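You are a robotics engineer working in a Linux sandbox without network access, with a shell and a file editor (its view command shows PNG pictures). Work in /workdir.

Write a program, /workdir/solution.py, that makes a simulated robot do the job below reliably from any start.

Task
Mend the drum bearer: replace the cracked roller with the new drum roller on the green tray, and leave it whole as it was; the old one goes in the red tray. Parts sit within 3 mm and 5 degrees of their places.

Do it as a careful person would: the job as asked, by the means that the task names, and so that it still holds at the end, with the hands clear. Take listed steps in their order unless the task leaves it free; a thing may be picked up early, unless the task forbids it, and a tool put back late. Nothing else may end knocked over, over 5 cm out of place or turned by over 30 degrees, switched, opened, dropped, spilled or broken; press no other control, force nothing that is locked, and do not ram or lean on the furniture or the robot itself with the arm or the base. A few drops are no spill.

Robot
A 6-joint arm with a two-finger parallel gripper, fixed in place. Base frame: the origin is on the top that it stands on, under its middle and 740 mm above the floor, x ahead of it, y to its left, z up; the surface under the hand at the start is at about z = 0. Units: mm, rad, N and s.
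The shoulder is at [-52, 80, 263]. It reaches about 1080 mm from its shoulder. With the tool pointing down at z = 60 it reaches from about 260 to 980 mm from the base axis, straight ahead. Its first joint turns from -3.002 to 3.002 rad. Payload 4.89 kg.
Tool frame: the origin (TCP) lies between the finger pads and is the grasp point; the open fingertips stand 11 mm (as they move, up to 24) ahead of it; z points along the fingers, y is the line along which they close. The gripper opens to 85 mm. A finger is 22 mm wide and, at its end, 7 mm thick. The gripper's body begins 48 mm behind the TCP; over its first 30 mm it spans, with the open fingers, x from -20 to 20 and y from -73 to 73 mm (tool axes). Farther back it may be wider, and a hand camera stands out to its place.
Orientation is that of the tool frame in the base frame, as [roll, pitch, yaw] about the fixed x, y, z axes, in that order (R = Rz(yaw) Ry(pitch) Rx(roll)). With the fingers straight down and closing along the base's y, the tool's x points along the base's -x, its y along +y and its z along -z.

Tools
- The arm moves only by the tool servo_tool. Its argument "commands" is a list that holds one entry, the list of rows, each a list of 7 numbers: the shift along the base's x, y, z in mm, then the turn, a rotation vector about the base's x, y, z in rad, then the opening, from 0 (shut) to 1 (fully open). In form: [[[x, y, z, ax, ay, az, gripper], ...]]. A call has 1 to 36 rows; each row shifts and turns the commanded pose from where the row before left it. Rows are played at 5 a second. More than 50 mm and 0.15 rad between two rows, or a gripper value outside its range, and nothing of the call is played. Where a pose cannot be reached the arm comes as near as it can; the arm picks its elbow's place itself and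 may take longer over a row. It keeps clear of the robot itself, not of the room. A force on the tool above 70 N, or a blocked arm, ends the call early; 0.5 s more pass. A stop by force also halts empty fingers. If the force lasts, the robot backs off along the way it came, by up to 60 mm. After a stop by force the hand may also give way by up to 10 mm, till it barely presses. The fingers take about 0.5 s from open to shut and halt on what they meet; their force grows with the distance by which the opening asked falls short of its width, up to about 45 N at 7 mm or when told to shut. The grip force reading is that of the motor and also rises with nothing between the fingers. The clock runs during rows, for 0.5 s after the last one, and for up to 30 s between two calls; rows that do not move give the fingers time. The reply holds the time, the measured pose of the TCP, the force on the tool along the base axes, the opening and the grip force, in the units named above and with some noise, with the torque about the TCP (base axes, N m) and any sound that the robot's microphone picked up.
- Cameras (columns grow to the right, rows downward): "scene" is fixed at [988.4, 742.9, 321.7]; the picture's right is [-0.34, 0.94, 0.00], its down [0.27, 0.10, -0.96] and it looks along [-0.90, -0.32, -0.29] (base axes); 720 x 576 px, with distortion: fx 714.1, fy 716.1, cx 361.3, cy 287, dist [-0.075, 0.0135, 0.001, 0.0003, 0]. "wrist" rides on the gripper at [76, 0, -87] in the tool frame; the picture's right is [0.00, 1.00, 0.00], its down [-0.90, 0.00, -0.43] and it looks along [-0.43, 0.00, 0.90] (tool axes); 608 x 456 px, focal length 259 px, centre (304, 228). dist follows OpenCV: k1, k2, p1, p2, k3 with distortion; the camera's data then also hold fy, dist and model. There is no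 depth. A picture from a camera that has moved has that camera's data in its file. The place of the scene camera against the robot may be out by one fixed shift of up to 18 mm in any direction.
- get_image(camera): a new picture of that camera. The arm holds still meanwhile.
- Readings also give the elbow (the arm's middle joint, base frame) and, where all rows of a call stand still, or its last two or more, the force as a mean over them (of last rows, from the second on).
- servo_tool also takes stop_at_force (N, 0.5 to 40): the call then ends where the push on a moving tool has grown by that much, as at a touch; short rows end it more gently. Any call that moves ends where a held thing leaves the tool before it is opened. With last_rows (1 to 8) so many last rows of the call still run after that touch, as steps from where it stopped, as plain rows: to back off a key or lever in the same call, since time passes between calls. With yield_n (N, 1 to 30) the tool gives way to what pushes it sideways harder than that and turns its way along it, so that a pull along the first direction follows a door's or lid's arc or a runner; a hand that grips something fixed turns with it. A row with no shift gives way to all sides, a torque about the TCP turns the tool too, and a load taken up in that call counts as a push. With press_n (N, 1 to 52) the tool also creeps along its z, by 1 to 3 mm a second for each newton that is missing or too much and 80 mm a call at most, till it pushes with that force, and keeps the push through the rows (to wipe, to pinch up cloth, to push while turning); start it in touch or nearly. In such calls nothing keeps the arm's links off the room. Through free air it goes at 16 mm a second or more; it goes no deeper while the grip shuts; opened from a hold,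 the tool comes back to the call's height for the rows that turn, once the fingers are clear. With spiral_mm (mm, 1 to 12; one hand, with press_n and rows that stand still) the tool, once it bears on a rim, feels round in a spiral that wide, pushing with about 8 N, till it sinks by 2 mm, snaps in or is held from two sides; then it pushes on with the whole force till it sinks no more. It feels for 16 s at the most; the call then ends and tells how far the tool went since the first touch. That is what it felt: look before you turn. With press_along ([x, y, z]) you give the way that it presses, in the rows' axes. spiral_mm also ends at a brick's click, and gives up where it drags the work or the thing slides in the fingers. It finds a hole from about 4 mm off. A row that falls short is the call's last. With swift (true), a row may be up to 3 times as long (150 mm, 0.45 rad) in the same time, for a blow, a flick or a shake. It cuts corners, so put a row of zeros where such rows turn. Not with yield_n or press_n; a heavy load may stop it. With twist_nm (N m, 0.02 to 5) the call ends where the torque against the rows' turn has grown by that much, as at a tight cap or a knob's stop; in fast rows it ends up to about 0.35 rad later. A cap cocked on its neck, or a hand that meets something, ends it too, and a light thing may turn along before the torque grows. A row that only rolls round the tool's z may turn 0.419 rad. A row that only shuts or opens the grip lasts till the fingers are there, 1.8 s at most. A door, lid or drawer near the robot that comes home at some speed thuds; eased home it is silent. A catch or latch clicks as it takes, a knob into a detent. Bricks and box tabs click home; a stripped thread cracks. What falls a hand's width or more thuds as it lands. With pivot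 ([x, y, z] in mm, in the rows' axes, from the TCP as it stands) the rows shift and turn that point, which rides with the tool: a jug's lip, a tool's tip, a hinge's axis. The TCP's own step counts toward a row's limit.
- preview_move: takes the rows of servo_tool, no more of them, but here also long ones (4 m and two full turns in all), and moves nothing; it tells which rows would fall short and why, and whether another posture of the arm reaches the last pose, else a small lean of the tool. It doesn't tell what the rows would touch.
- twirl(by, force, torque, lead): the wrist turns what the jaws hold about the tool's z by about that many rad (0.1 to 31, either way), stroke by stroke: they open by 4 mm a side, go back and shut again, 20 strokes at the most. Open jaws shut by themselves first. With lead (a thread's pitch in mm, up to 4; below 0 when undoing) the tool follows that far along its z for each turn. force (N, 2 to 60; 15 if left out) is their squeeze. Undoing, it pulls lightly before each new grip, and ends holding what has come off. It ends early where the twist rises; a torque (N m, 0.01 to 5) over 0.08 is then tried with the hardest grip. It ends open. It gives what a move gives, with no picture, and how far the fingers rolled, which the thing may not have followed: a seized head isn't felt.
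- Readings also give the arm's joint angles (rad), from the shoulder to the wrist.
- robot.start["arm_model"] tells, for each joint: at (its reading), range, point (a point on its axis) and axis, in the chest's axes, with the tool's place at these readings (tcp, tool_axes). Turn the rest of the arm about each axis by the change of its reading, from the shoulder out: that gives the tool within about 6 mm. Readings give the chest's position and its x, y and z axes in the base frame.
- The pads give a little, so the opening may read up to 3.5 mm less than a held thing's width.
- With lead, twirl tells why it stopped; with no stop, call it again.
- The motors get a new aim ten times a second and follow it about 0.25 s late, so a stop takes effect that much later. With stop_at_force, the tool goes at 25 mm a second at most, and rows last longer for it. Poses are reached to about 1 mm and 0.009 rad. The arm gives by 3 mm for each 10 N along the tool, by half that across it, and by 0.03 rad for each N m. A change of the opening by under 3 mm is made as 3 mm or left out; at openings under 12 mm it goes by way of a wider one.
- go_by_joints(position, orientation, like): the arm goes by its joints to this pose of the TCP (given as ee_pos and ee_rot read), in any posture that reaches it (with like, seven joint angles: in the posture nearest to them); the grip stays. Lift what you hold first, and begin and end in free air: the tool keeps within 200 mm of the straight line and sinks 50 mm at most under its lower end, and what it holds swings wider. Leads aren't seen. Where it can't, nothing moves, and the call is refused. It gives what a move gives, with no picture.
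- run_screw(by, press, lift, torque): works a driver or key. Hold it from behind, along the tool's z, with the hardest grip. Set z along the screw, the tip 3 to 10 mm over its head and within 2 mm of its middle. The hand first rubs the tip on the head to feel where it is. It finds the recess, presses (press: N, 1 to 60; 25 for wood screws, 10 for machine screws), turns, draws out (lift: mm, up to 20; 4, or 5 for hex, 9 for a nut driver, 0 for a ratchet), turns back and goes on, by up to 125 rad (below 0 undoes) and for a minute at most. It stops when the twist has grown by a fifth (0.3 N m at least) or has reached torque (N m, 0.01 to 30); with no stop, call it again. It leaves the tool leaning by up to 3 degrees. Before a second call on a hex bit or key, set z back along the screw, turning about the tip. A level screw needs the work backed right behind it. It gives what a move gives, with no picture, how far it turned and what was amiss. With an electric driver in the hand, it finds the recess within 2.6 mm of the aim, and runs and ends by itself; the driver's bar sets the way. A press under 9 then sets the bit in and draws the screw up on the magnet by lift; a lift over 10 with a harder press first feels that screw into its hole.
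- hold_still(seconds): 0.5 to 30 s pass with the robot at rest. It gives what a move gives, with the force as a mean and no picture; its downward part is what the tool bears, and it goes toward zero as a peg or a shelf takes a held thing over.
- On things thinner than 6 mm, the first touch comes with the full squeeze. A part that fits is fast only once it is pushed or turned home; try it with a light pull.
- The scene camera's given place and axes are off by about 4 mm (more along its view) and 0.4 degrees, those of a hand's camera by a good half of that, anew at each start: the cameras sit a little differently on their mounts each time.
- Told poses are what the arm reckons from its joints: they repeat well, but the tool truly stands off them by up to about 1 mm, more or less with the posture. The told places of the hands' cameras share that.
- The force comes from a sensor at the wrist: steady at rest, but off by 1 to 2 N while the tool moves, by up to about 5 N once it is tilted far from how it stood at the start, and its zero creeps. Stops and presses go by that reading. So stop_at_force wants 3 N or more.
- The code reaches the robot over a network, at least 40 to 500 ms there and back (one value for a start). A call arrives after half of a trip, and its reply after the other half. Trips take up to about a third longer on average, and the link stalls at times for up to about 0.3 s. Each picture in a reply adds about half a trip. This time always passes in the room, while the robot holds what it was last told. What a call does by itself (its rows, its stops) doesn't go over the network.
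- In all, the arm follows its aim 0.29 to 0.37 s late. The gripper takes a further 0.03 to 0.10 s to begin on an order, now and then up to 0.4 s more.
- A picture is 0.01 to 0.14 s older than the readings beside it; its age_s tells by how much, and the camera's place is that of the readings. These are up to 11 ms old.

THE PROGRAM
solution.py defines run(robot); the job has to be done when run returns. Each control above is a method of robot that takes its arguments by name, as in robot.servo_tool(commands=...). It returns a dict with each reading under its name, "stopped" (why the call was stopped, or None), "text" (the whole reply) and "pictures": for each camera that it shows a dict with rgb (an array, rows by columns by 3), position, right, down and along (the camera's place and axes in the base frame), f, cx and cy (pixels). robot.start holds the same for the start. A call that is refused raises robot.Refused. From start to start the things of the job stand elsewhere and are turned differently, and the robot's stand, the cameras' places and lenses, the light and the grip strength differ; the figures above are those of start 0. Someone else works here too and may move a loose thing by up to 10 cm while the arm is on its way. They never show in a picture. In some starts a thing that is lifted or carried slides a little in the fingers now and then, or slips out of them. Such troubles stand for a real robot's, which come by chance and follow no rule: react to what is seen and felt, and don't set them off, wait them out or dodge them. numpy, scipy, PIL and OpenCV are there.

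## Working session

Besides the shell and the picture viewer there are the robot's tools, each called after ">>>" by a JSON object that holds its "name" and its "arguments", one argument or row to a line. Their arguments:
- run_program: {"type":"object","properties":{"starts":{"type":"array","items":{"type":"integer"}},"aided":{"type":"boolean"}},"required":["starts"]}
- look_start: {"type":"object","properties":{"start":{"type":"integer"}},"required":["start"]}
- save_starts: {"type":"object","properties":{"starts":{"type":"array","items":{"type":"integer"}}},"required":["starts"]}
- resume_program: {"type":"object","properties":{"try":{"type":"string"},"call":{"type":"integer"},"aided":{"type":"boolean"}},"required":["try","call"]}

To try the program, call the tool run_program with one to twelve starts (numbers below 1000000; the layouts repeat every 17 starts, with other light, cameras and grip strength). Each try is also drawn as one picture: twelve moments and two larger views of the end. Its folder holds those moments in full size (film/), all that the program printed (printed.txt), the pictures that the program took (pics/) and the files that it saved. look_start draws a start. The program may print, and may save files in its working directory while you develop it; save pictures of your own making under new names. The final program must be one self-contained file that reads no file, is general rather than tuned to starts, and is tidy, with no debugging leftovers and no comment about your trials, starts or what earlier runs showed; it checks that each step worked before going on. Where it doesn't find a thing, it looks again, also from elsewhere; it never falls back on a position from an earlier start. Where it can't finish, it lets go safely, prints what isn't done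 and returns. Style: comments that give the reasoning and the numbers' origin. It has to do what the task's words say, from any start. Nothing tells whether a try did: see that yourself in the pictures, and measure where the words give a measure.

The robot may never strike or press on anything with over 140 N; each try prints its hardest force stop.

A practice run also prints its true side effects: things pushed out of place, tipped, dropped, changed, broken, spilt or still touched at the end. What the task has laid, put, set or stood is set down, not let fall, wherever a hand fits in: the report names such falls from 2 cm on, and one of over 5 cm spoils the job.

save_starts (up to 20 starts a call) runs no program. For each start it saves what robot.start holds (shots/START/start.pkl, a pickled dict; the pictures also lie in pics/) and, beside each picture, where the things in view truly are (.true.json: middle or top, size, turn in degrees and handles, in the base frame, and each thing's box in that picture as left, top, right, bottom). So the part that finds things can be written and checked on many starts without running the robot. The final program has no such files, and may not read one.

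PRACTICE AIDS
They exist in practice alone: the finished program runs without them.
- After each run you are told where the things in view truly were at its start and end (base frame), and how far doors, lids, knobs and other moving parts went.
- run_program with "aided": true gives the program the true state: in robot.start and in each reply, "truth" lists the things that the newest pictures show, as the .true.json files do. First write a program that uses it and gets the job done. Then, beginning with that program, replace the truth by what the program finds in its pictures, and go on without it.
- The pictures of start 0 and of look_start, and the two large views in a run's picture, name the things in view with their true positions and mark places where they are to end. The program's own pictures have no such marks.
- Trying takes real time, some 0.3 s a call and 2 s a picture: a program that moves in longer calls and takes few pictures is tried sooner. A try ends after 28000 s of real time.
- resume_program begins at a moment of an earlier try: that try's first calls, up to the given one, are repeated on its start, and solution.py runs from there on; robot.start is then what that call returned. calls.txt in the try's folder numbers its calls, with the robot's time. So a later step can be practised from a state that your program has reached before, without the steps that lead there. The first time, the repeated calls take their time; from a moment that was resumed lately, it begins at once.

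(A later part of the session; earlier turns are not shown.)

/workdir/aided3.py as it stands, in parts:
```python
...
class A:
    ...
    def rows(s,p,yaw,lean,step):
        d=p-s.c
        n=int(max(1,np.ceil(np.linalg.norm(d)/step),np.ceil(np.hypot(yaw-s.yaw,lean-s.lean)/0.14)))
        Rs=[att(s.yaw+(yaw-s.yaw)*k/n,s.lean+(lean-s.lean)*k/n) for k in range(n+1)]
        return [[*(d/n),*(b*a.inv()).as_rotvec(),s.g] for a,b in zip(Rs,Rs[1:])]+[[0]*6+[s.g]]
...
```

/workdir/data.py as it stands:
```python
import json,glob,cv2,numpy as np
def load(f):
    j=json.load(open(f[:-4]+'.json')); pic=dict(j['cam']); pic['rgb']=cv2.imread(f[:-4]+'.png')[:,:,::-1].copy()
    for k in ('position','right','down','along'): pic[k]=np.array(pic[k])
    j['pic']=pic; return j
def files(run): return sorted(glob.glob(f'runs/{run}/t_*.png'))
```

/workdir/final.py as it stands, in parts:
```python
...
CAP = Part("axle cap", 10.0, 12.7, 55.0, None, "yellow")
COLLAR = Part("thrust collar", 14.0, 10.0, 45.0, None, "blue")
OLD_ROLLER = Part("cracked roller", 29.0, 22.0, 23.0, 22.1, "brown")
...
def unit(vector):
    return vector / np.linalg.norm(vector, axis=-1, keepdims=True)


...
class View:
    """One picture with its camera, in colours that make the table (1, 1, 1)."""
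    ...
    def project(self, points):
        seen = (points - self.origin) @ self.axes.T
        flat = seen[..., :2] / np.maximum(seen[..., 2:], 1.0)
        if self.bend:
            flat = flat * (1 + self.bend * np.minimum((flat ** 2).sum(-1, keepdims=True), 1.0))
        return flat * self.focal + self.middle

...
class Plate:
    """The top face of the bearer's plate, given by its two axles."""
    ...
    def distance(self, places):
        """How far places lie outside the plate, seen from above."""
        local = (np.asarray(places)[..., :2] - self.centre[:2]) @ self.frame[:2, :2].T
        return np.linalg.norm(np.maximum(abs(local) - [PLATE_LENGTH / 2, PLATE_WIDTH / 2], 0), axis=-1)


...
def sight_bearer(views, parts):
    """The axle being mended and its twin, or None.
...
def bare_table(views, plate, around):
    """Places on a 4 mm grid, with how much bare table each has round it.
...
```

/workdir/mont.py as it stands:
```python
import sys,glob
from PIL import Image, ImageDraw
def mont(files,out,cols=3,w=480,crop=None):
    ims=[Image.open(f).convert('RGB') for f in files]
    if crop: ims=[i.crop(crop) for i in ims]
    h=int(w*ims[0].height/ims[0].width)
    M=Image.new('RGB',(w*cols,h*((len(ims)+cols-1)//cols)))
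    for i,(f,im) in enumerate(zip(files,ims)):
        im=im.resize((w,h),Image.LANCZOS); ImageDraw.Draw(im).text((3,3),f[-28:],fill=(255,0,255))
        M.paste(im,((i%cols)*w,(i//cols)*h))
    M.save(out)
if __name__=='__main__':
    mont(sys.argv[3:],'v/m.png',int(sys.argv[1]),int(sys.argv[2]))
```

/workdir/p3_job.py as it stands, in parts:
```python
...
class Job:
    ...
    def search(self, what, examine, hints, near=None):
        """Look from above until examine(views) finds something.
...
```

```bash
cd /workdir; grep -n "" runs/016_start16/log.txt | sed -n '1,30p' | cut -c1-190; echo ...; grep -n "cracked roller" runs/016_start16/log.txt | tail -1; tail -75 runs/016_start16/log.txt | head -50 | cut -c1-190
```

```text
1:1 picture scene
2:2 move<climb<look_from_above 1.9 [524.6, 7.7, 319.8] [-3.141, 0.0, 3.14] F [0.5, -1.5, -0.7] w 85.3
3:4 move<look_from_above<search 5.0 [703.3, -261.4, 319.6] [3.14, -0.257, 2.757] F [0.5, -0.1, -0.1] w 85.3
4:5 move<look_from_above<search 7.5 [549.5, -492.5, 320.6] [3.14, -0.264, 2.352] F [0.1, -0.2, -0.5] w 85.3
5:6 picture wrist
6:8 move<look_from_above<search 10.5 [652.4, -361.8, 320.3] [-3.136, -0.255, 2.588] F [0.3, -0.8, 0.5] w 85.3
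7:9 picture wrist
8:    sight_bearer (array([ 605.65, -419.67]), array([ 495.92, -412.06])) 3.2s
9:10 move<come_down<calibrate 15.0 [606.0, -420.1, 319.6] [3.138, -0.265, 2.488] F [0.3, -0.1, -0.5] w 85.3
10:11 move<come_down<calibrate 17.3 [605.5, -419.7, 115.0] [-3.139, -0.26, 2.489] F [0.2, -0.6, 0.2] w 85.3
11:13 move<look_from<calibrate 19.1 [605.6, -419.5, 110.6] [3.142, -0.44, 2.481] F [0.8, -0.7, -0.3] w 85.3
12:14 picture wrist
13:16 move<look_from<calibrate 23.4 [605.7, -419.5, 110.4] [-3.138, -0.002, -2.497] F [0.1, -1.2, -0.1] w 85.3
14:17 picture wrist
15:19 move<look_from<calibrate 29.7 [605.7, -419.4, 109.9] [3.136, 0.005, 1.19] F [0.3, -0.8, -0.3] w 85.3
16:20 picture wrist
17:    mount [-1.22  1.   -0.46 -0.   -0.   -0.  ] [ 606.19 -419.9 ] [ 496.27 -412.27]
18:21 picture scene
19:22 move<climb<look_from_above 34.6 [605.6, -419.3, 114.7] [-3.14, -0.262, 2.484] F [0.3, -0.2, -0.1] w 85.3
20:23 move<climb<look_from_above 36.9 [606.2, -419.6, 320.1] [-3.14, -0.262, 2.482] F [0.0, -0.8, -0.8] w 85.3
21:25 move<look_from_above<search 39.8 [361.4, -347.3, 319.6] [-3.14, -0.257, 2.292] F [1.0, -0.3, 0.0] w 85.3
22:26 picture wrist
23:28 move<look_from_above<search 42.2 [434.7, -266.1, 320.9] [3.138, -0.264, 2.522] F [0.7, -0.3, -0.1] w 85.3
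24:29 picture wrist
25:    fit_part new roller [ 496.15 -412.39   33.34] tilt 1.7 under 21.5 d [ 4.4   3.43 18.34] s 1.00 0.0s
26:    fit_part new roller [ 356.36 -845.52   23.27] tilt 79.7 under -7.2 d [-4.45 -5.94 -7.73] s 0.45 0.0s
27:    fit_part new roller [ 359.94 -835.28   35.12] tilt 75.4 under 4.3 d [-0.86  4.3   4.12] s 0.52 0.0s
28:    fit_part new roller [ 335.51 -942.6    27.34] tilt 49.4 under -1.8 d [-2.24  3.42 -3.66] s 0.50 0.0s
29:    fit_part new roller [ 496.91 -411.89   34.51] tilt 57.5 under 4.1 d [0.54 0.83 3.51] s 0.55 0.0s
30:    fit_part new roller [ 495.84 -412.42   33.09] tilt 3.5 under 20.4 d [-0.53  0.3   2.09] s 1.00 0.0s
...
143:    measure cracked roller [ 652.5  -212.59   15.59] tilt 0.3 under 4.4 0.1s
122 move<look_from_above<search 189.4 [216.2, -682.4, 319.9] [3.138, -0.26, 1.799] F [-0.5, 0.3, 0.3] w 85.3
123 picture wrist
125 move<look_from_above<search 192.3 [374.4, -626.0, 320.5] [-3.14, -0.258, 2.03] F [-0.4, -1.7, -0.2] w 85.3
126 picture wrist
    measure None 0.7s
127 picture scene
129 move<look_from_above<search 195.6 [388.3, -617.7, 319.5] [-3.141, -0.258, 2.061] F [-0.5, 0.0, 0.2] w 85.3
130 picture wrist
132 move<look_from_above<search 198.5 [526.6, -522.0, 320.5] [-3.141, -0.265, 2.3] F [-0.3, -1.1, 0.2] w 85.3
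133 picture wrist
    fit_part new roller [ -11.65 -641.26   32.74] tilt 83.1 under 2.6 d [4.87 1.31 1.74] s 0.47 0.0s
    fit_part new roller [ -16.55 -641.17   29.2 ] tilt 81.7 under -1.1 d [-0.03  1.4  -1.8 ] s 0.52 0.0s
    fit_part new roller [ -18.64 -640.81   30.52] tilt 81.5 under 0.2 d [-2.11  1.76 -0.48] s 0.52 0.0s
    fit_part new roller [ 344.57 -852.46   45.94] tilt 35.6 under 20.1 d [-1.15 13.07 14.94] s 0.52 0.0s
    fit_part new roller [ 350.06 -858.09   39.36] tilt 38.6 under 12.7 d [4.34 7.45 8.36] s 0.47 0.0s
    fit_part new roller [ 395.64 -844.58   36.22] tilt 79.2 under 5.7 d [-11.01  -7.18   5.22] s 0.47 0.0s
    fit_part new roller [ 412.54 -836.93   37.1 ] tilt 50.7 under 7.7 d [5.89 0.48 6.1 ] s 0.58 0.0s
    fit_part new roller [ 415.18 -835.37   39.3 ] tilt 50.6 under 9.9 d [8.53 2.03 8.3 ] s 0.60 0.0s
    measure new roller [ 415.18 -835.37   39.3 ] tilt 50.6 under 9.9 1.0s
134 move<come_down<look_closely 202.1 [606.4, -420.0, 319.9] [-3.142, -0.262, 2.489] F [-0.1, -1.0, 0.2] w 85.3
135 move<come_down<look_closely 204.4 [605.7, -420.2, 115.1] [3.14, -0.262, 2.487] F [-1.2, -0.5, -0.2] w 85.3
137 move<look_from<look_closely 208.3 [415.3, -835.5, 99.0] [3.138, 0.005, 2.77] F [-0.2, -0.9, 0.3] w 85.3
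138 picture wrist
139 move<look_from<look_closely 211.3 [415.8, -835.3, 100.0] [3.142, 0.003, 1.973] F [-0.3, -0.4, 0.2] w 85.3
140 picture wrist
    measure None 0.7s
142 move<look_from<look_closely 215.2 [415.0, -835.1, 100.1] [-3.138, -0.002, 2.773] F [-0.8, -0.9, 0.4] w 85.3
143 picture wrist
144 move<look_from<look_closely 218.3 [414.7, -835.4, 100.4] [3.14, -0.003, 1.97] F [-0.1, -0.7, 0.0] w 85.3
145 picture wrist
    measure None 0.7s
146 move<climb<look_from_above 223.0 [606.1, -419.9, 115.4] [-3.141, -0.255, 2.485] F [-0.5, -0.7, -0.2] w 85.3
147 move<climb<look_from_above 225.3 [606.3, -420.2, 319.1] [-3.14, -0.262, 2.483] F [-0.3, -0.6, 0.2] w 85.3
149 move<look_from_above<search 228.1 [454.3, -578.4, 319.9] [3.14, -0.258, 2.175] F [-0.1, 0.0, 0.4] w 85.3
150 move<look_from_above<search 230.4 [255.7, -672.7, 319.5] [-3.139, -0.267, 1.848] F [0.5, -0.6, 0.2] w 85.3
151 picture wrist
153 move<look_from_above<search 233.3 [409.7, -605.8, 320.0] [3.14, -0.256, 2.094] F [-0.4, -0.3, 0.0] w 85.3
154 picture wrist
    fit_part new roller [ -94.24 -916.37   30.23] tilt 45.3 under 1.9 d [-3.21 -0.9  -0.77] s 0.50 0.0s
    fit_part new roller [-134.98 -947.33   45.46] tilt 29.9 under 21.5 d [ 2.51 -1.76 14.46] s 0.50 0.0s
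    fit_part new roller [  -7.81 -645.47   22.44] tilt 89.8 under -6.6 d [-1.03 -5.51 -8.56] s 0.51 0.0s
    fit_part new roller [ -25.05 -649.77   12.68] tilt 84.3 under -17.3 d [-18.28  -9.81 -18.32] s 0.45 0.0s
    fit_part new roller [ -11.2  -645.47   26.69] tilt 89.6 under -2.4 d [-4.43 -5.51 -4.31] s 0.55 0.0s
    measure new roller [ -11.2  -645.47   26.69] tilt 89.6 under -2.4 1.1s
155 move<come_down<look_closely 237.3 [605.8, -419.6, 320.0] [-3.14, -0.264, 2.489] F [-0.2, -1.1, -0.3] w 85.3
156 move<come_down<look_closely 239.6 [606.4, -420.7, 114.9] [3.138, -0.258, 2.489] F [-0.3, -0.7, 0.1] w 85.3
158 move<look_from<look_closely 244.4 [-11.0, -645.1, 100.1] [-3.14, -0.002, 2.262] F [0.7, -0.7, 0.2] w 85.3
159 picture wrist
160 move<look_from<look_closely 247.4 [-10.9, -645.5, 99.8] [3.142, 0.002, 1.456] F [-0.7, -0.8, 0.3] w 85.3
161 picture wrist
```

```bash
cd /workdir && sed -n '31,42p' runs/016_start16/log.txt | cut -c1-150; python mont.py 3 520 runs/016_start16/t_{001,006,009,026,029,133}.png
```

```text
    fit_part new roller [ 496.01 -412.47   33.18] tilt 2.4 under 21.0 d [-0.36  0.25  2.18] s 1.00 0.0s
    fit_part new roller [ 496.14 -411.86   34.63] tilt 39.2 under 7.8 d [-0.23  0.86  3.63] s 0.61 0.0s
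    fit_part new roller [ 497.73 -412.6    35.4 ] tilt 11.7 under 18.7 d [1.36 0.12 4.4 ] s 0.75 0.0s
    fit_part new roller [ 496.14 -411.68   33.62] tilt 89.2 under 4.5 d [-0.23  1.04  2.62] s 0.47 0.0s
    fit_part new roller [ 496.43 -412.39   33.48] tilt 1.3 under 21.8 d [0.05 0.33 2.48] s 1.00 0.0s
    fit_part new roller [ 496.36 -412.25   34.74] tilt 48.2 under 5.8 d [-0.01  0.47  3.74] s 0.54 0.0s
    fit_part new roller [ 495.88 -412.48   32.98] tilt 3.5 under 20.2 d [-0.5   0.24  1.98] s 1.00 0.0s
    fit_part new roller [ 475.16 -742.69   33.23] tilt 50.4 under 3.9 d [-2.68  2.59  2.23] s 0.60 0.0s
    measure new roller [ 359.94 -835.28   35.12] tilt 75.4 under 4.3 1.7s
30 move<come_down<look_closely 46.6 [606.4, -420.4, 319.2] [-3.14, -0.256, 2.491] F [-0.2, 0.0, 0.1] w 85.3
31 move<come_down<look_closely 48.9 [606.9, -419.7, 115.5] [3.142, -0.258, 2.482] F [-0.8, -0.5, -0.5] w 85.3
33 move<look_from<look_closely 51.9 [605.4, -420.1, 100.2] [3.136, -0.004, -2.998] F [0.1, 0.0, 0.3] w 85.3
```

View /workdir/v/m.png

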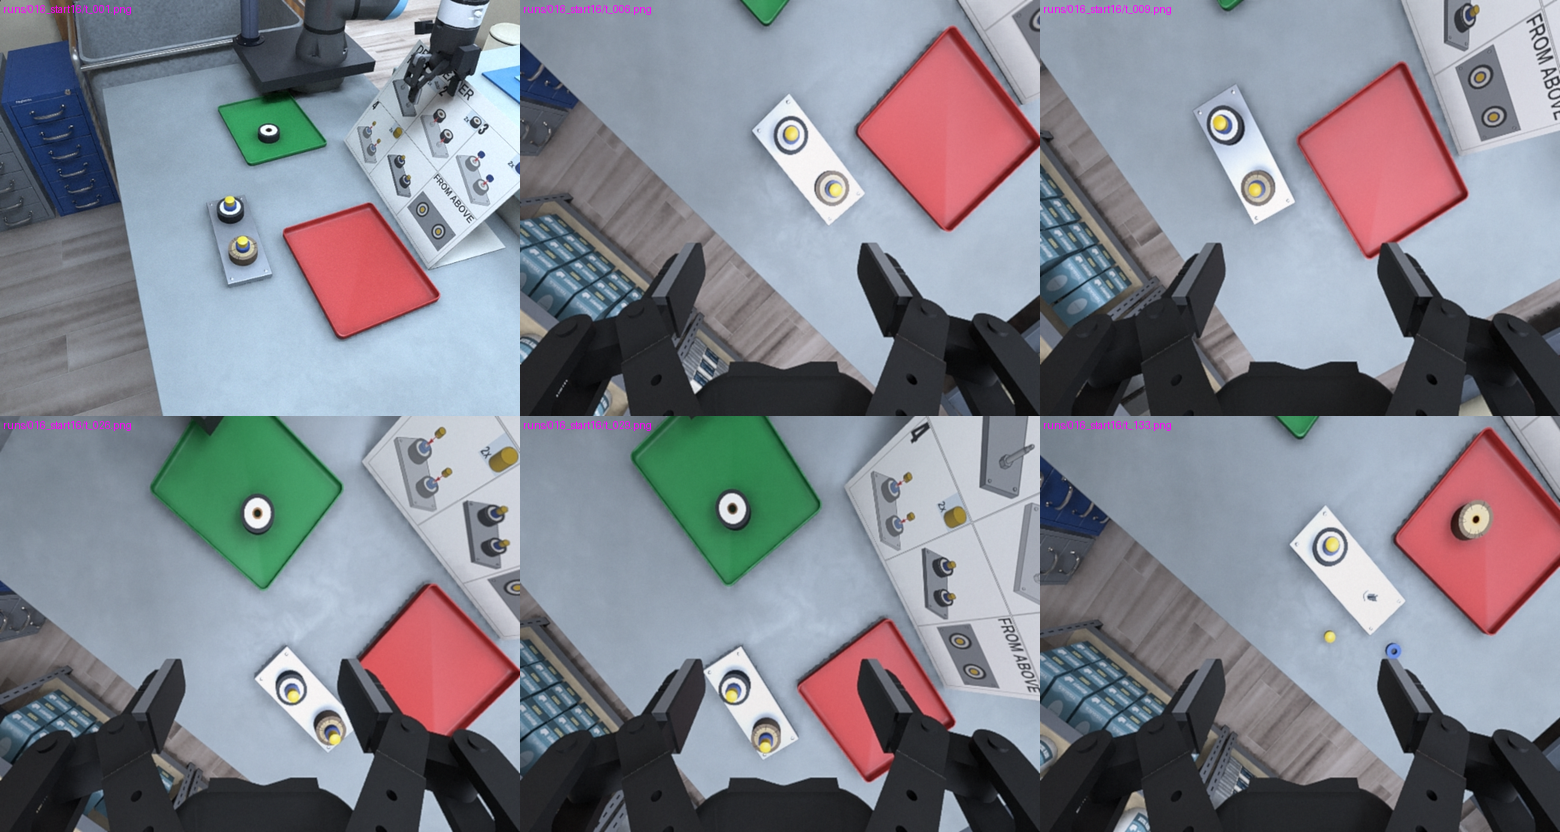

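```bash
cd /workdir && cat > t9.py <<'E'
import pickle,numpy as np,cv2,sys,re
ims=[]
for r in sys.argv[1:]:
    m,a,t,(pl,room)=pickle.load(open(r+'/cal.pkl','rb')); n=int(len(room)**.5)
    im=cv2.applyColorMap(np.clip(room.reshape(n,n)*1.6,0,255).astype(np.uint8),cv2.COLORMAP_VIRIDIS); im[room.reshape(n,n)==0]=0
    im=cv2.resize(im,None,fx=2,fy=2,interpolation=0); P=lambda p:tuple(int(v) for v in (np.array(p[:2])-pl[0])/2)
    cv2.circle(im,P(a),14,(0,0,255));cv2.circle(im,P(t),14,(255,255,255))
    for l in [l for l in open(r+'/log.txt') if 'shift<lay<' in l][:3]:
        cv2.circle(im,P(eval(re.search(r'\[.*?\]',l)[0])),5,(255,0,255),-1)
    ims.append(im)
while len(ims)%3: ims.append(ims[0]*0)
cv2.imwrite('v/m.png',np.vstack([np.hstack(ims[i:i+3]) for i in range(0,len(ims),3)]))
E
python t9.py runs/016_start{0,1,6,13,14,16}; grep -v "fit_part\|look_from<\|picture\|grasp_pose\|fit_bearer" runs/016_start13/log.txt | sed -n '10,200p' | cut -c1-215 | awk 'NR<=30 || NR>=75'
```

```text
27 move<pick<bring 35.7 [316.6, -433.3, 99.4] [3.142, 0.002, 2.11] F [-0.2, 0.1, 0.3] w 36.4
28 move<pick<bring 36.9 [316.5, -432.2, 101.6] [-3.138, -0.005, 2.103] F [-0.6, -0.1, -0.7] w 36.4
30 ease_down<pick<bring 39.2 [316.2, -432.8, 80.6] [3.141, 0.002, 2.103] F [0.0, -0.2, 0.8] w 36.4
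31 set_fingers<pick<bring 40.6 [316.2, -432.8, 80.6] [-3.142, 0.002, 2.11] F [-0.21, -0.28, 0.5] w 23.2
32 pull_cap<pick<bring 44.2 [315.5, -433.1, 88.2] [-3.142, 0.002, 2.11] F [-0.61, 0.08, -4.84] w 19.6 heard: pop
33 shift<pick<bring 45.6 [315.6, -433.1, 92.4] [-3.142, 0.002, 2.11] F [0.0, -0.3, -0.4] w 19.6
34 move<pick<bring 46.7 [315.6, -433.3, 105.7] [-3.142, 0.002, 2.11] F [-0.6, -0.4, -0.5] w 19.6
35 move<lay<bring 49.1 [212.6, -425.1, 106.2] [3.14, -0.002, 1.916] F [-0.1, -0.1, -0.4] w 19.6
36 move<lay<bring 50.6 [212.4, -423.7, 49.5] [3.14, 0.007, 1.908] F [-0.2, -0.2, 0.5] w 0.0 stopped in row 4: the held thing left the tool; the commanded pose is now the measured one
37 set_fingers<release<recover 52.4 [212.4, -423.7, 49.6] [3.14, 0.007, 1.908] F [-0.16, -0.26, 0.45] w 85.3
38 move<release<recover 53.9 [212.5, -423.6, 100.3] [3.14, 0.007, 1.908] F [-0.3, -0.6, -0.4] w 85.3
39 recover<bring<park 56.3 [212.5, -423.7, 100.2] [3.14, 0.007, 1.908] F [-0.27, -0.51, -0.32] w 85.3
    measure axle cap [ 202.76 -416.14    8.53] tilt 0.4 under 2.1 0.1s
47 move<pick<bring 63.0 [202.3, -416.2, 99.8] [3.142, 0.002, 1.901] F [0.0, -0.1, 0.0] w 36.0
48 move<pick<bring 64.6 [202.9, -415.9, 48.0] [3.142, -0.003, 1.901] F [-0.7, -0.8, 0.3] w 36.0
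50 ease_down<pick<bring 67.0 [202.7, -415.8, 28.0] [3.142, -0.003, 1.902] F [-0.4, -0.6, 0.6] w 36.0
51 set_fingers<pick<bring 68.3 [202.7, -415.8, 28.0] [3.142, -0.003, 1.902] F [-0.45, -0.46, 0.61] w 23.2
52 pick<bring<park 70.0 [202.7, -415.8, 28.0] [3.142, -0.003, 1.902] F [-0.45, -0.44, 0.78] w 20.0
53 move<pick<bring 71.8 [202.6, -415.8, 105.7] [3.142, -0.003, 1.902] F [-0.5, -0.1, -0.2] w 20.0
54 move<lay<bring 73.0 [211.9, -424.2, 106.6] [3.14, -0.004, 1.911] F [-0.7, 0.4, -0.3] w 20.0
55 move<lay<bring 74.5 [211.8, -424.7, 49.5] [-3.136, 0.0, 1.918] F [-0.1, -0.7, 0.7] w 20.0
56 shift<lay<bring 77.8 [212.0, -425.0, 28.1] [-3.136, 0.0, 1.918] F [0.1, -0.5, 0.1] w 20.0 stopped in row 14:
57 set_fingers<release<lay 79.2 [212.0, -425.0, 28.0] [-3.136, 0.0, 1.918] F [-0.09, -0.52, 0.41] w 35.6
58 move<release<lay 80.9 [212.5, -425.1, 99.8] [3.135, 0.002, 1.92] F [-0.7, -0.5, -0.6] w 35.6
    measure axle cap [ 212.17 -425.41    8.68] tilt 0.5 under 2.2 0.1s
    measure thrust collar [ 315.92 -432.3    50.32] tilt 0.8 under 45.1 0.1s
71 move<pick<bring 93.7 [316.0, -432.3, 99.9] [3.142, -0.007, 2.102] F [-0.1, -0.5, 0.3] w 44.4
72 move<pick<bring 94.9 [316.0, -431.6, 90.1] [-3.138, 0.005, 2.11] F [-0.4, 0.0, 0.3] w 44.4
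74 ease_down<pick<bring 97.1 [315.5, -432.5, 71.5] [3.136, 0.002, 2.11] F [0.2, -0.2, 0.3] w 44.4
75 ease_down<pick<bring 98.2 [315.3, -432.5, 70.3] [3.136, 0.002, 2.11] F [0.0, -0.2, 0.4] w 44.4
144 ease_down<slide_on<bring 186.2 [318.2, -437.7, 93.1] [3.138, -0.436, 2.105] F [-0.2, 0.4, -0.6] w 57.3
145 ease_down<slide_on<bring 187.4 [319.2, -438.0, 93.4] [3.138, -0.436, 2.105] F [-0.4, 0.6, -0.6] w 57.3
146 shift<slide_on<bring 189.8 [319.3, -437.8, 81.3] [3.138, -0.436, 2.105] F [-0.4, 1.1, 1.0] w 57.3 stopped in row 9: 
147 slide_on<bring<mount_part 195.7 [319.5, -437.1, 50.1] [3.138, -0.436, 2.105] F [-0.52, 1.19, 3.16] w 57.3 the tool went since the first touch: [0.2, 0.9, -31.4] stopped in row 2: it sank and bears again, or is h
148 set_fingers<release<slide_on 197.0 [319.5, -437.1, 50.0] [3.138, -0.436, 2.105] F [0.36, 0.28, 0.26] w 73.2
149 move<release<slide_on 198.6 [319.6, -436.9, 99.8] [3.138, -0.436, 2.105] F [-0.2, 0.2, -0.9] w 73.2
    measure new roller [ 316.77 -432.4    34.05] tilt 0.3 under 22.9 0.1s
    measure thrust collar [ 195.49 -360.16    6.45] tilt 0.3 under 1.4 0.1s
161 move<pick<bring 210.7 [195.1, -360.5, 100.5] [-3.141, 0.0, 1.93] F [-0.1, -0.6, 0.4] w 43.5
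162 move<pick<bring 212.2 [195.5, -360.1, 46.3] [-3.141, 0.0, 1.93] F [0.0, -0.6, 0.3] w 43.5
164 ease_down<pick<bring 214.4 [195.3, -359.9, 26.6] [-3.141, 0.0, 1.93] F [-0.2, -0.5, 0.2] w 43.5
165 set_fingers<pick<bring 215.8 [195.3, -359.9, 26.6] [-3.141, 0.0, 1.93] F [-0.25, -0.54, 0.23] w 30.8
166 pick<bring<mount_part 217.1 [195.4, -359.9, 26.6] [-3.141, 0.0, 1.93] F [-0.24, -0.51, 0.37] w 27.2
167 move<pick<bring 218.6 [195.7, -359.6, 105.5] [3.138, 0.003, 1.931] F [-0.3, -0.7, 0.1] w 0.0 stopped in row 5: the held thing left the tool; the commanded pose is now the measured one
168 set_fingers<release<recover 220.3 [195.7, -359.8, 105.4] [3.136, 0.001, 1.931] F [-0.15, -0.75, -0.06] w 85.3
169 move<release<recover 221.4 [195.7, -359.6, 110.8] [3.136, 0.001, 1.931] F [0.0, -0.4, -0.3] w 85.3
170 recover<bring<mount_part 223.8 [195.7, -359.6, 110.7] [3.136, 0.001, 1.931] F [-0.09, -0.4, -0.28] w 85.3
    measure thrust collar [ 187.48 -361.9     5.81] tilt 2.2 under 0.3 0.1s
177 move<pick<bring 230.5 [187.1, -361.6, 99.8] [3.141, 0.002, 1.906] F [-0.1, -0.5, 0.4] w 44.0
178 move<pick<bring 232.0 [187.1, -362.1, 45.9] [3.14, 0.0, 1.915] F [-0.2, -0.2, 1.3] w 44.0
180 ease_down<pick<bring 234.2 [188.5, -361.4, 25.4] [3.14, -0.002, 1.906] F [-0.3, -0.4, 0.4] w 44.0
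181 ease_down<pick<bring 235.4 [187.0, -361.7, 26.1] [3.14, -0.002, 1.906] F [-0.3, -0.7, 0.2] w 44.0
182 set_fingers<pick<bring 236.7 [187.0, -361.7, 26.1] [3.14, -0.002, 1.906] F [-0.26, -0.81, 0.14] w 30.8
183 pick<bring<mount_part 238.5 [187.0, -361.7, 26.1] [3.14, -0.002, 1.906] F [-0.3, -0.82, 0.27] w 27.2
184 move<pick<bring 240.2 [186.6, -361.5, 105.3] [-3.136, -0.002, 1.906] F [-0.3, -0.3, -0.3] w 27.2
185 move<line_up<slide_on 242.0 [317.3, -433.0, 104.9] [-3.14, -0.004, 2.11] F [-0.5, -0.2, 0.1] w 27.2
    fit_held d [-0.03 -0.39 -1.06] y -0.23 tilt -2.0 s 0.82 0.0s
187 ease_down<slide_on<bring 244.0 [316.0, -432.7, 92.6] [3.14, 0.002, 2.103] F [0.0, -0.8, 0.4] w 27.2
188 shift<slide_on<bring 247.3 [316.2, -432.3, 71.4] [3.14, 0.002, 2.103] F [-0.6, -0.7, 1.4] w 27.2 stopped in row 14:
189 set_fingers<release<slide_on 248.7 [316.2, -432.3, 71.3] [3.14, 0.002, 2.103] F [-0.59, -0.74, 0.82] w 43.3
190 move<release<slide_on 250.0 [316.1, -432.1, 100.6] [3.14, 0.002, 2.103] F [-0.4, -0.8, -0.1] w 43.3
    measure thrust collar [ 316.37 -432.76   50.37] tilt 0.6 under 45.2 0.1s
    measure axle cap [ 212.07 -425.36    8.28] tilt 0.8 under 1.8 0.1s
202 move<pick<bring 261.9 [212.4, -425.2, 100.3] [3.14, -0.003, 1.916] F [-0.2, -0.4, 0.2] w 36.0
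203 move<pick<bring 263.4 [211.7, -425.5, 47.6] [-3.136, 0.003, 1.917] F [-0.2, -0.8, 0.5] w 36.0
205 ease_down<pick<bring 266.0 [211.9, -425.4, 27.5] [3.137, 0.003, 1.91] F [-0.2, -0.4, 0.9] w 36.0
206 set_fingers<pick<bring 267.3 [212.0, -425.3, 27.4] [3.137, 0.003, 1.91] F [-0.28, -0.42, 0.86] w 23.2
207 pick<bring<mount_part 269.1 [212.0, -425.3, 27.5] [3.137, 0.003, 1.91] F [-0.31, -0.44, 0.96] w 20.0
208 move<pick<bring 270.8 [211.7, -425.2, 105.8] [-3.142, -0.003, 1.909] F [-0.7, -1.0, 0.1] w 20.0
209 move<line_up<slide_on 272.4 [317.1, -432.2, 105.5] [-3.138, 0.007, 2.105] F [-0.8, -0.8, 0.0] w 20.0
    fit_held d [ 0.21 -0.57 -1.18] y -0.11 tilt -0.4 s 0.93 0.0s
211 ease_down<slide_on<bring 274.4 [315.5, -432.6, 92.9] [3.138, 0.004, 2.105] F [-0.4, -0.5, 0.7] w 20.0
212 ease_down<slide_on<bring 275.6 [316.3, -433.3, 93.0] [3.138, 0.004, 2.105] F [-0.8, -0.7, 0.3] w 20.0
213 ease_down<slide_on<bring 276.7 [316.9, -432.4, 92.9] [3.138, 0.004, 2.105] F [-1.0, -1.0, 0.6] w 20.0
214 shift<slide_on<bring 278.0 [316.9, -432.3, 91.2] [3.138, 0.004, 2.105] F [-0.4, -1.1, 1.0] w 20.0 stopped in row 3: 
215 slide_on<bring<mount_part 295.6 [316.6, -435.4, 91.4] [3.135, 0.007, 2.087] F [-0.64, -0.54, 8.33] w 20.0 the tool went since the first touch: [-0.3, -2.9, 0.0]
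216 slide_on<bring<mount_part 312.5 [316.7, -438.3, 91.3] [3.138, 0.002, 2.094] F [-0.48, -0.51, 8.37] w 20.0 the tool went since the first touch: [0.2, -3.0, 0.0]
217 slide_on<bring<mount_part 329.5 [317.2, -441.6, 91.4] [3.131, 0.004, 2.091] F [-0.56, -0.42, 8.57] w 20.0 the tool went since the first touch: [0.6, -3.0, 0.0]
218 move<recover<bring 330.8 [315.5, -441.4, 103.0] [-3.131, 0.002, 2.107] F [-0.4, -0.6, -0.2] w 20.0
219 move<recover<bring 332.0 [317.5, -441.8, 104.9] [3.14, 0.005, 2.089] F [-0.8, -1.2, 0.0] w 20.0
221 move<lay<recover 333.6 [211.9, -424.1, 105.9] [3.14, 0.002, 1.92] F [0.0, -0.6, 0.2] w 20.0
222 move<lay<recover 335.2 [211.9, -424.9, 49.6] [3.14, 0.002, 1.911] F [-0.7, -0.6, 1.1] w 20.0
223 shift<lay<recover 338.5 [212.1, -424.9, 27.2] [3.14, 0.002, 1.913] F [-0.2, -0.4, 1.7] w 20.0 stops so far: 1, the hardest at 70 N stopped in row 14: the force on the tool passed its limit at 70 N (the readings 
224 set_fingers<release<lay 339.8 [212.1, -424.7, 27.2] [3.14, 0.002, 1.911] F [-0.44, -0.73, 0.71] w 35.6 stops so far: 1, the hardest at 70 N
225 move<release<lay 341.6 [212.3, -424.8, 100.1] [3.14, 0.002, 1.913] F [-0.6, -1.0, -0.1] w 35.6 stops so far: 1, the hardest at 70 N
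    measure axle cap [ 212.25 -424.41    8.82] tilt 0.9 under 2.3 0.1s
232 move<pick<bring 348.2 [212.0, -423.6, 99.8] [3.14, -0.003, 1.916] F [-0.7, -0.9, 0.3] w 36.4 stops so far: 1, the hardest at 70 N
233 move<pick<bring 349.7 [212.5, -424.6, 49.0] [3.14, -0.003, 1.916] F [-0.3, -0.5, 0.9] w 36.4 stops so far: 1, the hardest at 70 N
235 ease_down<pick<bring 352.1 [212.5, -424.5, 28.2] [-3.137, 0.002, 1.916] F [-0.5, -0.6, 1.2] w 36.4 stops so far: 1, the hardest at 70 N
236 set_fingers<pick<bring 353.4 [212.5, -424.4, 28.1] [-3.137, 0.002, 1.916] F [-0.47, -0.63, 1.15] w 23.7 stops so far: 1, the hardest at 70 N
237 pick<bring<mount_part 355.2 [212.5, -424.4, 28.1] [-3.137, 0.002, 1.916] F [-0.5, -0.59, 1.28] w 20.0 stops so far: 1, the hardest at 70 N
238 move<pick<bring 357.0 [212.8, -424.4, 105.7] [3.14, -0.002, 1.916] F [-0.6, -1.2, -0.3] w 20.0 stops so far: 1, the hardest at 70 N
239 move<line_up<slide_on 358.5 [316.2, -432.3, 105.5] [3.14, 0.007, 2.103] F [-1.0, -0.5, 0.5] w 20.0 stops so far: 1, the hardest at 70 N
    fit_held d [ 0.25 -0.58 -1.52] y -0.07 tilt -1.1 s 0.95 0.0s
241 ease_down<slide_on<bring 360.5 [315.7, -432.7, 93.0] [-3.14, -0.002, 2.103] F [-0.1, -0.7, 0.8] w 20.0 stops so far: 1, the hardest at 70 N
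242 ease_down<slide_on<bring 361.7 [316.8, -433.0, 92.9] [-3.14, -0.002, 2.103] F [-0.1, -0.9, 0.7] w 20.0 stops so far: 1, the hardest at 70 N
243 shift<slide_on<bring 363.0 [316.6, -433.5, 91.9] [-3.14, -0.002, 2.103] F [-0.1, -1.0, 1.3] w 20.0 stops so far: 1, the hardest at 70 N stopped in row 3: 
244 slide_on<bring<mount_part 380.4 [316.8, -436.5, 91.8] [-3.14, 0.002, 2.086] F [-0.84, -0.52, 8.26] w 20.0 the tool went since the first touch: [0.0, -3.2, 0.0] stops so far: 1, the hardest at 70 N
245 slide_on<bring<mount_part 397.3 [317.4, -439.5, 92.2] [-3.14, 0.005, 2.093] F [-0.82, -0.52, 8.3] w 20.0 the tool went since the first touch: [0.8, -2.8, 0.0] stops so far: 1, the hardest at 70 N
246 slide_on<bring<mount_part 405.5 [317.2, -446.7, 86.2] [-3.134, 0.018, 2.103] F [-0.09, -2.29, 7.9] w 20.0 the tool went since the first touch: [0.0, -6.9, -5.5] stops so far: 1, the hardest at 70 N stopped in ro
247 move<recover<bring 406.8 [317.1, -446.3, 106.3] [3.141, 0.014, 2.103] F [-0.8, -0.7, 0.1] w 20.0 stops so far: 1, the hardest at 70 N
249 move<lay<recover 408.5 [211.9, -425.0, 105.9] [-3.14, 0.005, 1.916] F [-0.5, -1.0, 0.6] w 20.0 stops so far: 1, the hardest at 70 N
250 move<lay<recover 410.0 [212.5, -424.5, 49.8] [-3.141, 0.004, 1.918] F [-1.0, -0.8, 1.1] w 20.0 stops so far: 1, the hardest at 70 N
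251 shift<lay<recover 413.3 [212.6, -424.7, 28.1] [-3.141, 0.004, 1.918] F [-1.0, -0.7, 1.1] w 20.0 stops so far: 1, the hardest at 70 N stopped in row 13:
252 set_fingers<release<lay 414.7 [212.6, -424.6, 28.1] [-3.141, 0.004, 1.918] F [-1.12, -0.56, 0.93] w 35.6 stops so far: 1, the hardest at 70 N
253 move<release<lay 416.4 [212.3, -424.5, 99.8] [-3.141, 0.004, 1.918] F [-0.8, -0.8, -0.3] w 35.6 stops so far: 1, the hardest at 70 N
    measure axle cap [ 212.43 -424.25    9.08] tilt 0.3 under 2.7 0.1s
260 move<pick<bring 423.1 [212.6, -424.4, 100.4] [3.136, 0.005, 1.917] F [-0.7, -1.0, 0.1] w 36.4 stops so far: 1, the hardest at 70 N
261 move<pick<bring 424.6 [211.8, -424.3, 48.8] [-3.142, -0.002, 1.916] F [-0.7, -0.9, 0.9] w 36.4 stops so far: 1, the hardest at 70 N
263 ease_down<pick<bring 427.1 [212.2, -423.6, 28.4] [-3.14, -0.002, 1.916] F [-1.0, -0.7, 0.7] w 36.4 stops so far: 1, the hardest at 70 N
264 set_fingers<pick<bring 428.4 [212.2, -423.6, 28.4] [-3.14, -0.002, 1.916] F [-0.92, -0.68, 0.72] w 23.7 stops so far: 1, the hardest at 70 N
265 pick<bring<mount_part 430.6 [212.2, -423.6, 28.4] [-3.142, -0.002, 1.916] F [-0.94, -0.65, 0.87] w 20.0 stops so far: 1, the hardest at 70 N
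266 move<pick<bring 432.4 [212.4, -423.4, 105.7] [-3.142, -0.002, 1.916] F [-0.8, -1.0, -0.6] w 20.0 stops so far: 1, the hardest at 70 N
267 move<line_up<slide_on 434.2 [316.2, -432.6, 105.3] [-3.138, 0.002, 2.101] F [-1.1, -0.7, 0.8] w 20.0 stops so far: 1, the hardest at 70 N
    fit_held d [ 0.59 -1.14 -1.49] y -0.07 tilt -1.3 s 0.93 0.0s
269 ease_down<slide_on<bring 436.2 [316.3, -432.3, 93.4] [3.138, -0.003, 2.108] F [-0.5, -0.8, 0.5] w 20.0 stops so far: 1, the hardest at 70 N
270 ease_down<slide_on<bring 437.4 [316.3, -432.2, 92.3] [3.138, -0.003, 2.108] F [-0.7, -0.8, 0.8] w 20.0 stops so far: 1, the hardest at 70 N
271 shift<slide_on<bring 438.7 [316.3, -432.4, 92.3] [3.138, -0.002, 2.108] F [-0.6, -1.1, 1.3] w 20.0 stops so far: 1, the hardest at 70 N stopped in row 3: 
272 slide_on<bring<mount_part 456.0 [316.7, -435.5, 92.6] [3.135, -0.003, 2.098] F [-0.85, -0.48, 8.42] w 20.0 the tool went since the first touch: [0.4, -2.9, 0.0] stops so far: 1, the hardest at 70 N
273 slide_on<bring<mount_part 472.9 [317.1, -438.6, 92.2] [3.138, -0.002, 2.091] F [-0.87, -0.2, 8.45] w 20.0 the tool went since the first touch: [0.6, -3.1, 0.0] stops so far: 1, the hardest at 70 N
274 slide_on<bring<mount_part 482.4 [317.8, -445.8, 83.5] [-3.135, 0.005, 2.094] F [-0.01, -1.66, 7.55] w 20.0 the tool went since the first touch: [0.9, -7.2, -8.8] stops so far: 1, the hardest at 70 N stopped in r
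275 set_fingers<release<slide_on 483.8 [317.8, -445.8, 83.4] [-3.135, 0.005, 2.094] F [-0.59, -0.57, 0.63] w 35.6 stops so far: 1, the hardest at 70 N
276 move<release<slide_on 484.9 [317.9, -445.9, 100.1] [-3.141, 0.004, 2.094] F [-1.1, -0.6, -0.4] w 35.6 stops so far: 1, the hardest at 70 N
    measure axle cap [ 318.29 -475.44   20.46] tilt 24.6 under 10.5 0.7s
    measure axle cap [ 317.56 -473.43   21.61] tilt 4.0 under 14.6 0.6s
288 move<pick<bring 498.9 [317.7, -474.0, 100.1] [3.14, 0.003, 1.672] F [-0.7, -0.8, 0.5] w 36.0 stops so far: 1, the hardest at 70 N
289 move<pick<bring 500.2 [317.7, -472.9, 60.8] [-3.136, -0.002, 1.663] F [-1.3, -0.7, 0.7] w 36.0 stops so far: 1, the hardest at 70 N
291 ease_down<pick<bring 502.6 [317.6, -472.6, 41.0] [3.14, 0.002, 1.672] F [-0.5, -0.7, 0.4] w 36.0 stops so far: 1, the hardest at 70 N
292 ease_down<pick<bring 503.8 [317.4, -472.7, 39.9] [3.14, 0.002, 1.674] F [-0.5, -0.6, 0.7] w 36.0 stops so far: 1, the hardest at 70 N
293 set_fingers<pick<bring 505.1 [317.4, -472.7, 39.9] [3.14, 0.002, 1.674] F [-0.43, -0.68, 0.6] w 23.2 stops so far: 1, the hardest at 70 N
294 pick<bring<mount_part 507.3 [317.4, -472.7, 39.9] [3.14, 0.002, 1.674] F [-0.43, -0.71, 0.74] w 19.6 stops so far: 1, the hardest at 70 N
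295 move<pick<bring 509.1 [317.6, -472.8, 105.0] [3.14, 0.002, 1.674] F [-1.0, -1.0, -0.1] w 19.6 stops so far: 1, the hardest at 70 N
296 move<line_up<slide_on 510.8 [316.4, -432.3, 104.9] [-3.14, 0.0, 2.103] F [-0.8, -1.5, 0.2] w 19.6 stops so far: 1, the hardest at 70 N
    fit_held d [ 0.68 -1.08 -1.76] y 0.04 tilt -0.3 s 0.88 0.0s
298 ease_down<slide_on<bring 512.8 [316.1, -432.0, 91.1] [-3.14, 0.0, 2.103] F [-0.8, -0.7, 0.7] w 19.6 stops so far: 1, the hardest at 70 N
299 shift<slide_on<bring 515.0 [315.7, -431.9, 81.4] [-3.14, 0.0, 2.103] F [-1.0, -0.4, 1.5] w 19.6 stops so far: 1, the hardest at 70 N stopped in row 8: 
300 set_fingers<release<slide_on 516.4 [315.7, -431.9, 81.3] [-3.14, 0.0, 2.103] F [-1.07, -0.58, 1.03] w 35.6 stops so far: 1, the hardest at 70 N
301 move<release<slide_on 517.5 [315.8, -432.5, 100.6] [3.136, 0.0, 2.11] F [-0.8, -1.0, 0.0] w 35.6 stops so far: 1, the hardest at 70 N
    measure axle cap [ 316.04 -432.74   63.18] tilt 1.0 under 56.7 0.1s
307 move<press_cap<mount_cap 524.8 [315.9, -432.1, 100.5] [-3.14, 0.002, 2.101] F [-1.0, -1.1, 0.2] w 0.0 stops so far: 1, the hardest at 70 N
308 shift<press_cap<mount_cap 526.5 [315.8, -432.6, 94.5] [-3.14, 0.002, 2.101] F [-0.8, -0.8, 1.1] w 0.0 stops so far: 1, the hardest at 70 N stopped in row 5: 
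309 press_cap<mount_cap<do 528.2 [315.9, -432.7, 94.3] [-3.14, 0.002, 2.101] F [-1.13, 1.18, 8.31] w 0.0 stops so far: 1, the hardest at 70 N
310 press_cap<mount_cap<do 530.0 [316.0, -432.8, 94.2] [-3.14, 0.002, 2.101] F [-1.85, 3.61, 16.21] w 0.0 stops so far: 1, the hardest at 70 N
311 press_cap<mount_cap<do 531.7 [316.0, -432.8, 94.0] [-3.14, 0.002, 2.101] F [-2.63, 5.73, 23.91] w 0.0 stops so far: 1, the hardest at 70 N
312 press_cap<mount_cap<do 533.5 [315.9, -432.4, 93.2] [-3.14, 0.0, 2.103] F [-3.47, 7.59, 27.9] w 0.0 heard: snap stops so far: 1, the hardest at 70 N
313 shift<press_cap<mount_cap 535.4 [315.8, -432.6, 107.1] [-3.14, 0.002, 2.102] F [-0.8, -0.3, -0.1] w 0.0 stops so far: 1, the hardest at 70 N
314 move<do<run 537.0 [315.8, -432.5, 200.7] [3.138, -0.262, 2.105] F [-0.9, 0.5, -0.5] w 0.0 stops so far: 1, the hardest at 70 N
```

View /workdir/v/m.png

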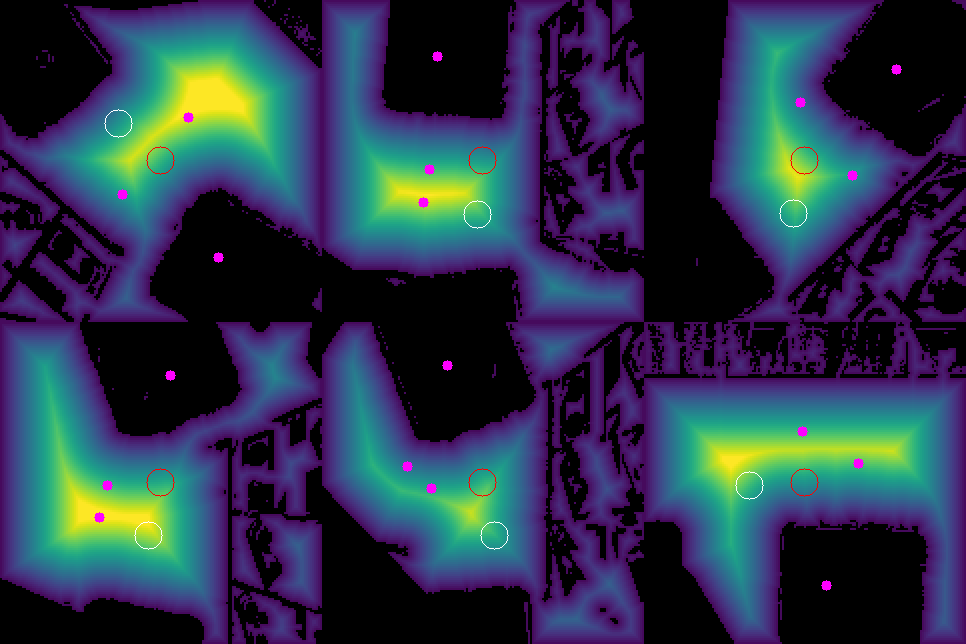

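```bash
cd /workdir && grep "^223 " runs/016_start13/log.txt | cut -c120-; grep -B1 -A0 "measure axle cap" runs/016_start13/log.txt >/dev/null; grep picture runs/016_start13/log.txt | awk '{printf $1" "}'; cat > crop.py <<'E'
import sys,data,cv2,numpy as np
from final import View
def crop(f,p,h=34,z=4):
    j=data.load(f); v=View(j['pic']); u=v.project(np.array(p,float)); im=cv2.getRectSubPix(j['pic']['rgb'][:,:,::-1].copy(),(2*h,2*h),(float(u[0]),float(u[1])))
    im=cv2.resize(im,None,fx=z,fy=z,interpolation=cv2.INTER_CUBIC); cv2.putText(im,f[-7:-4],(2,14),0,.5,(255,0,255)); return im
def sheet(ims,c=6):
    while len(ims)%c: ims.append(ims[0]*0)
    cv2.imwrite('v/m.png',np.vstack([np.hstack(ims[i:i+c]) for i in range(0,len(ims),c)]))
E
python - <<'E'
from crop import *
import re
L=open('runs/016_start13/log.txt').read().split('\n')
pics=[int(l.split()[0]) for l in L if 'picture wrist' in l]
R='runs/016_start13/t_%03d.png'
a=[p for p in pics if 40<p<50]; b=[p for p in pics if 208<p<211]; c=[p for p in pics if 276<p<298]
print(a,b,c)
ims=[crop(R%p,[202.8,-416,8]) for p in a]+[crop(R%p,[316,-432,86],44,68*4/88) [:272,:272] for p in b]+[crop(R%p,[317.6,-473,20]) for p in c[:-1]]+[crop(R%c[-1],[316,-432,86],44,68*4/88)[:272,:272]]
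ims=[cv2.resize(i,(272,272)) for i in ims]; sheet(ims,5)
E
```

```text
hardest at 70 N stopped in row 14: the force on the tool passed its limit at 70 N (the readings are from after the stop); the commanded pose is now the measured one
1 5 8 13 16 19 22 24 29 42 44 49 61 63 66 68 73 89 91 94 96 100 107 115 117 120 122 128 130 136 142 152 154 157 159 163 173 175 179 186 193 195 198 200 204 210 228 230 234 240 256 258 262 268 279 281 284 286 290 297 304 306 [42, 44, 49] [210] [279, 281, 284, 286, 290, 297]
```

View /workdir/v/m.png

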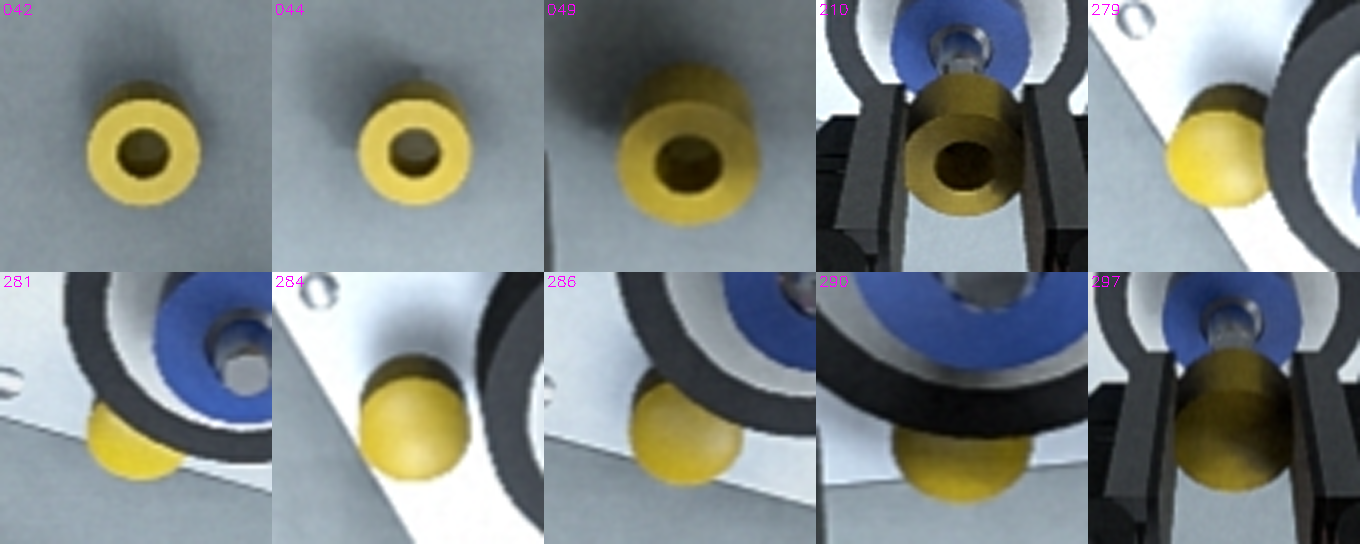

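```bash
cd /workdir
cat > t10.py <<'E'
import data,json,glob,numpy as np,pickle
from final import *
def leaf(s):
    th=[]
    for c in ('scene','wrist'): th+=json.load(open(f'shots/{s}/pics/000_{c}.true.json'))['things']
    for f in glob.glob(f'runs/0*_start{s}/t_00*.json'): th+=json.load(open(f)).get('truth') or []
    return next((t for t in th if t['name']=='bearer leaflet'),None)
for r in sorted(glob.glob('runs/013_*')+glob.glob('runs/016_*')):
    s=int(r.split('start')[1])
    if '013' in r:
        V=[View(data.load(r+'/t_%03d.png'%k)['pic']) for k in (3,5)]; a,t=sight_bearer(V,[OLD_ROLLER,COLLAR,CAP]); pl,room=bare_table(V,Plate(a,t),a)
    else: m,a,t,(pl,room)=pickle.load(open(r+'/cal.pkl','rb'))
    L=leaf(s); c=(a+t)/2; y=np.radians(L['yaw']); n=np.array([-np.sin(y),np.cos(y)]); n*=np.sign(n@(c-L['centre'][:2]))
    out=[]
    for w in (np.maximum(room-55,0)*(Plate(a,t).distance(pl)>55),room>55):
        o=(w[:,None]*(pl-c)).sum(0)/w.sum(); out.append('%4.0f deg %3.0f mm'%(np.degrees(np.arccos(unit(o)@n)),np.linalg.norm(o)))
    print(r,out)
E
python t10.py
```

```text
runs/013_start10 ['   5 deg 103 mm', '  25 deg  66 mm']
runs/013_start11 ['   8 deg 159 mm', '   9 deg  94 mm']
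runs/013_start12 ['  16 deg 139 mm', '  16 deg  73 mm']
runs/013_start14 ['  16 deg 199 mm', '  20 deg 118 mm']
runs/013_start2 ['  32 deg 101 mm', '  29 deg  54 mm']
runs/013_start3 ['   9 deg 199 mm', '   9 deg 124 mm']
runs/013_start4 ['  10 deg 115 mm', '   5 deg  63 mm']
runs/013_start5 ['   5 deg 187 mm', '   5 deg 111 mm']
runs/013_start6 ['  14 deg 215 mm', '  18 deg 135 mm']
runs/013_start7 ['  17 deg 112 mm', '  11 deg  54 mm']
runs/013_start8 ['   7 deg 163 mm', '   2 deg  81 mm']
runs/013_start9 ['   9 deg 154 mm', '   0 deg  69 mm']
runs/016_start0 ['  20 deg 178 mm', '  25 deg 111 mm']
runs/016_start1 ['   2 deg 168 mm', '   1 deg 107 mm']
runs/016_start13 ['  17 deg 177 mm', '  20 deg 106 mm']
runs/016_start14 ['  20 deg 204 mm', '  22 deg 112 mm']
runs/016_start16 ['  57 deg 119 mm', '  42 deg  54 mm']
runs/016_start6 ['  31 deg 211 mm', '  32 deg  93 mm']
```

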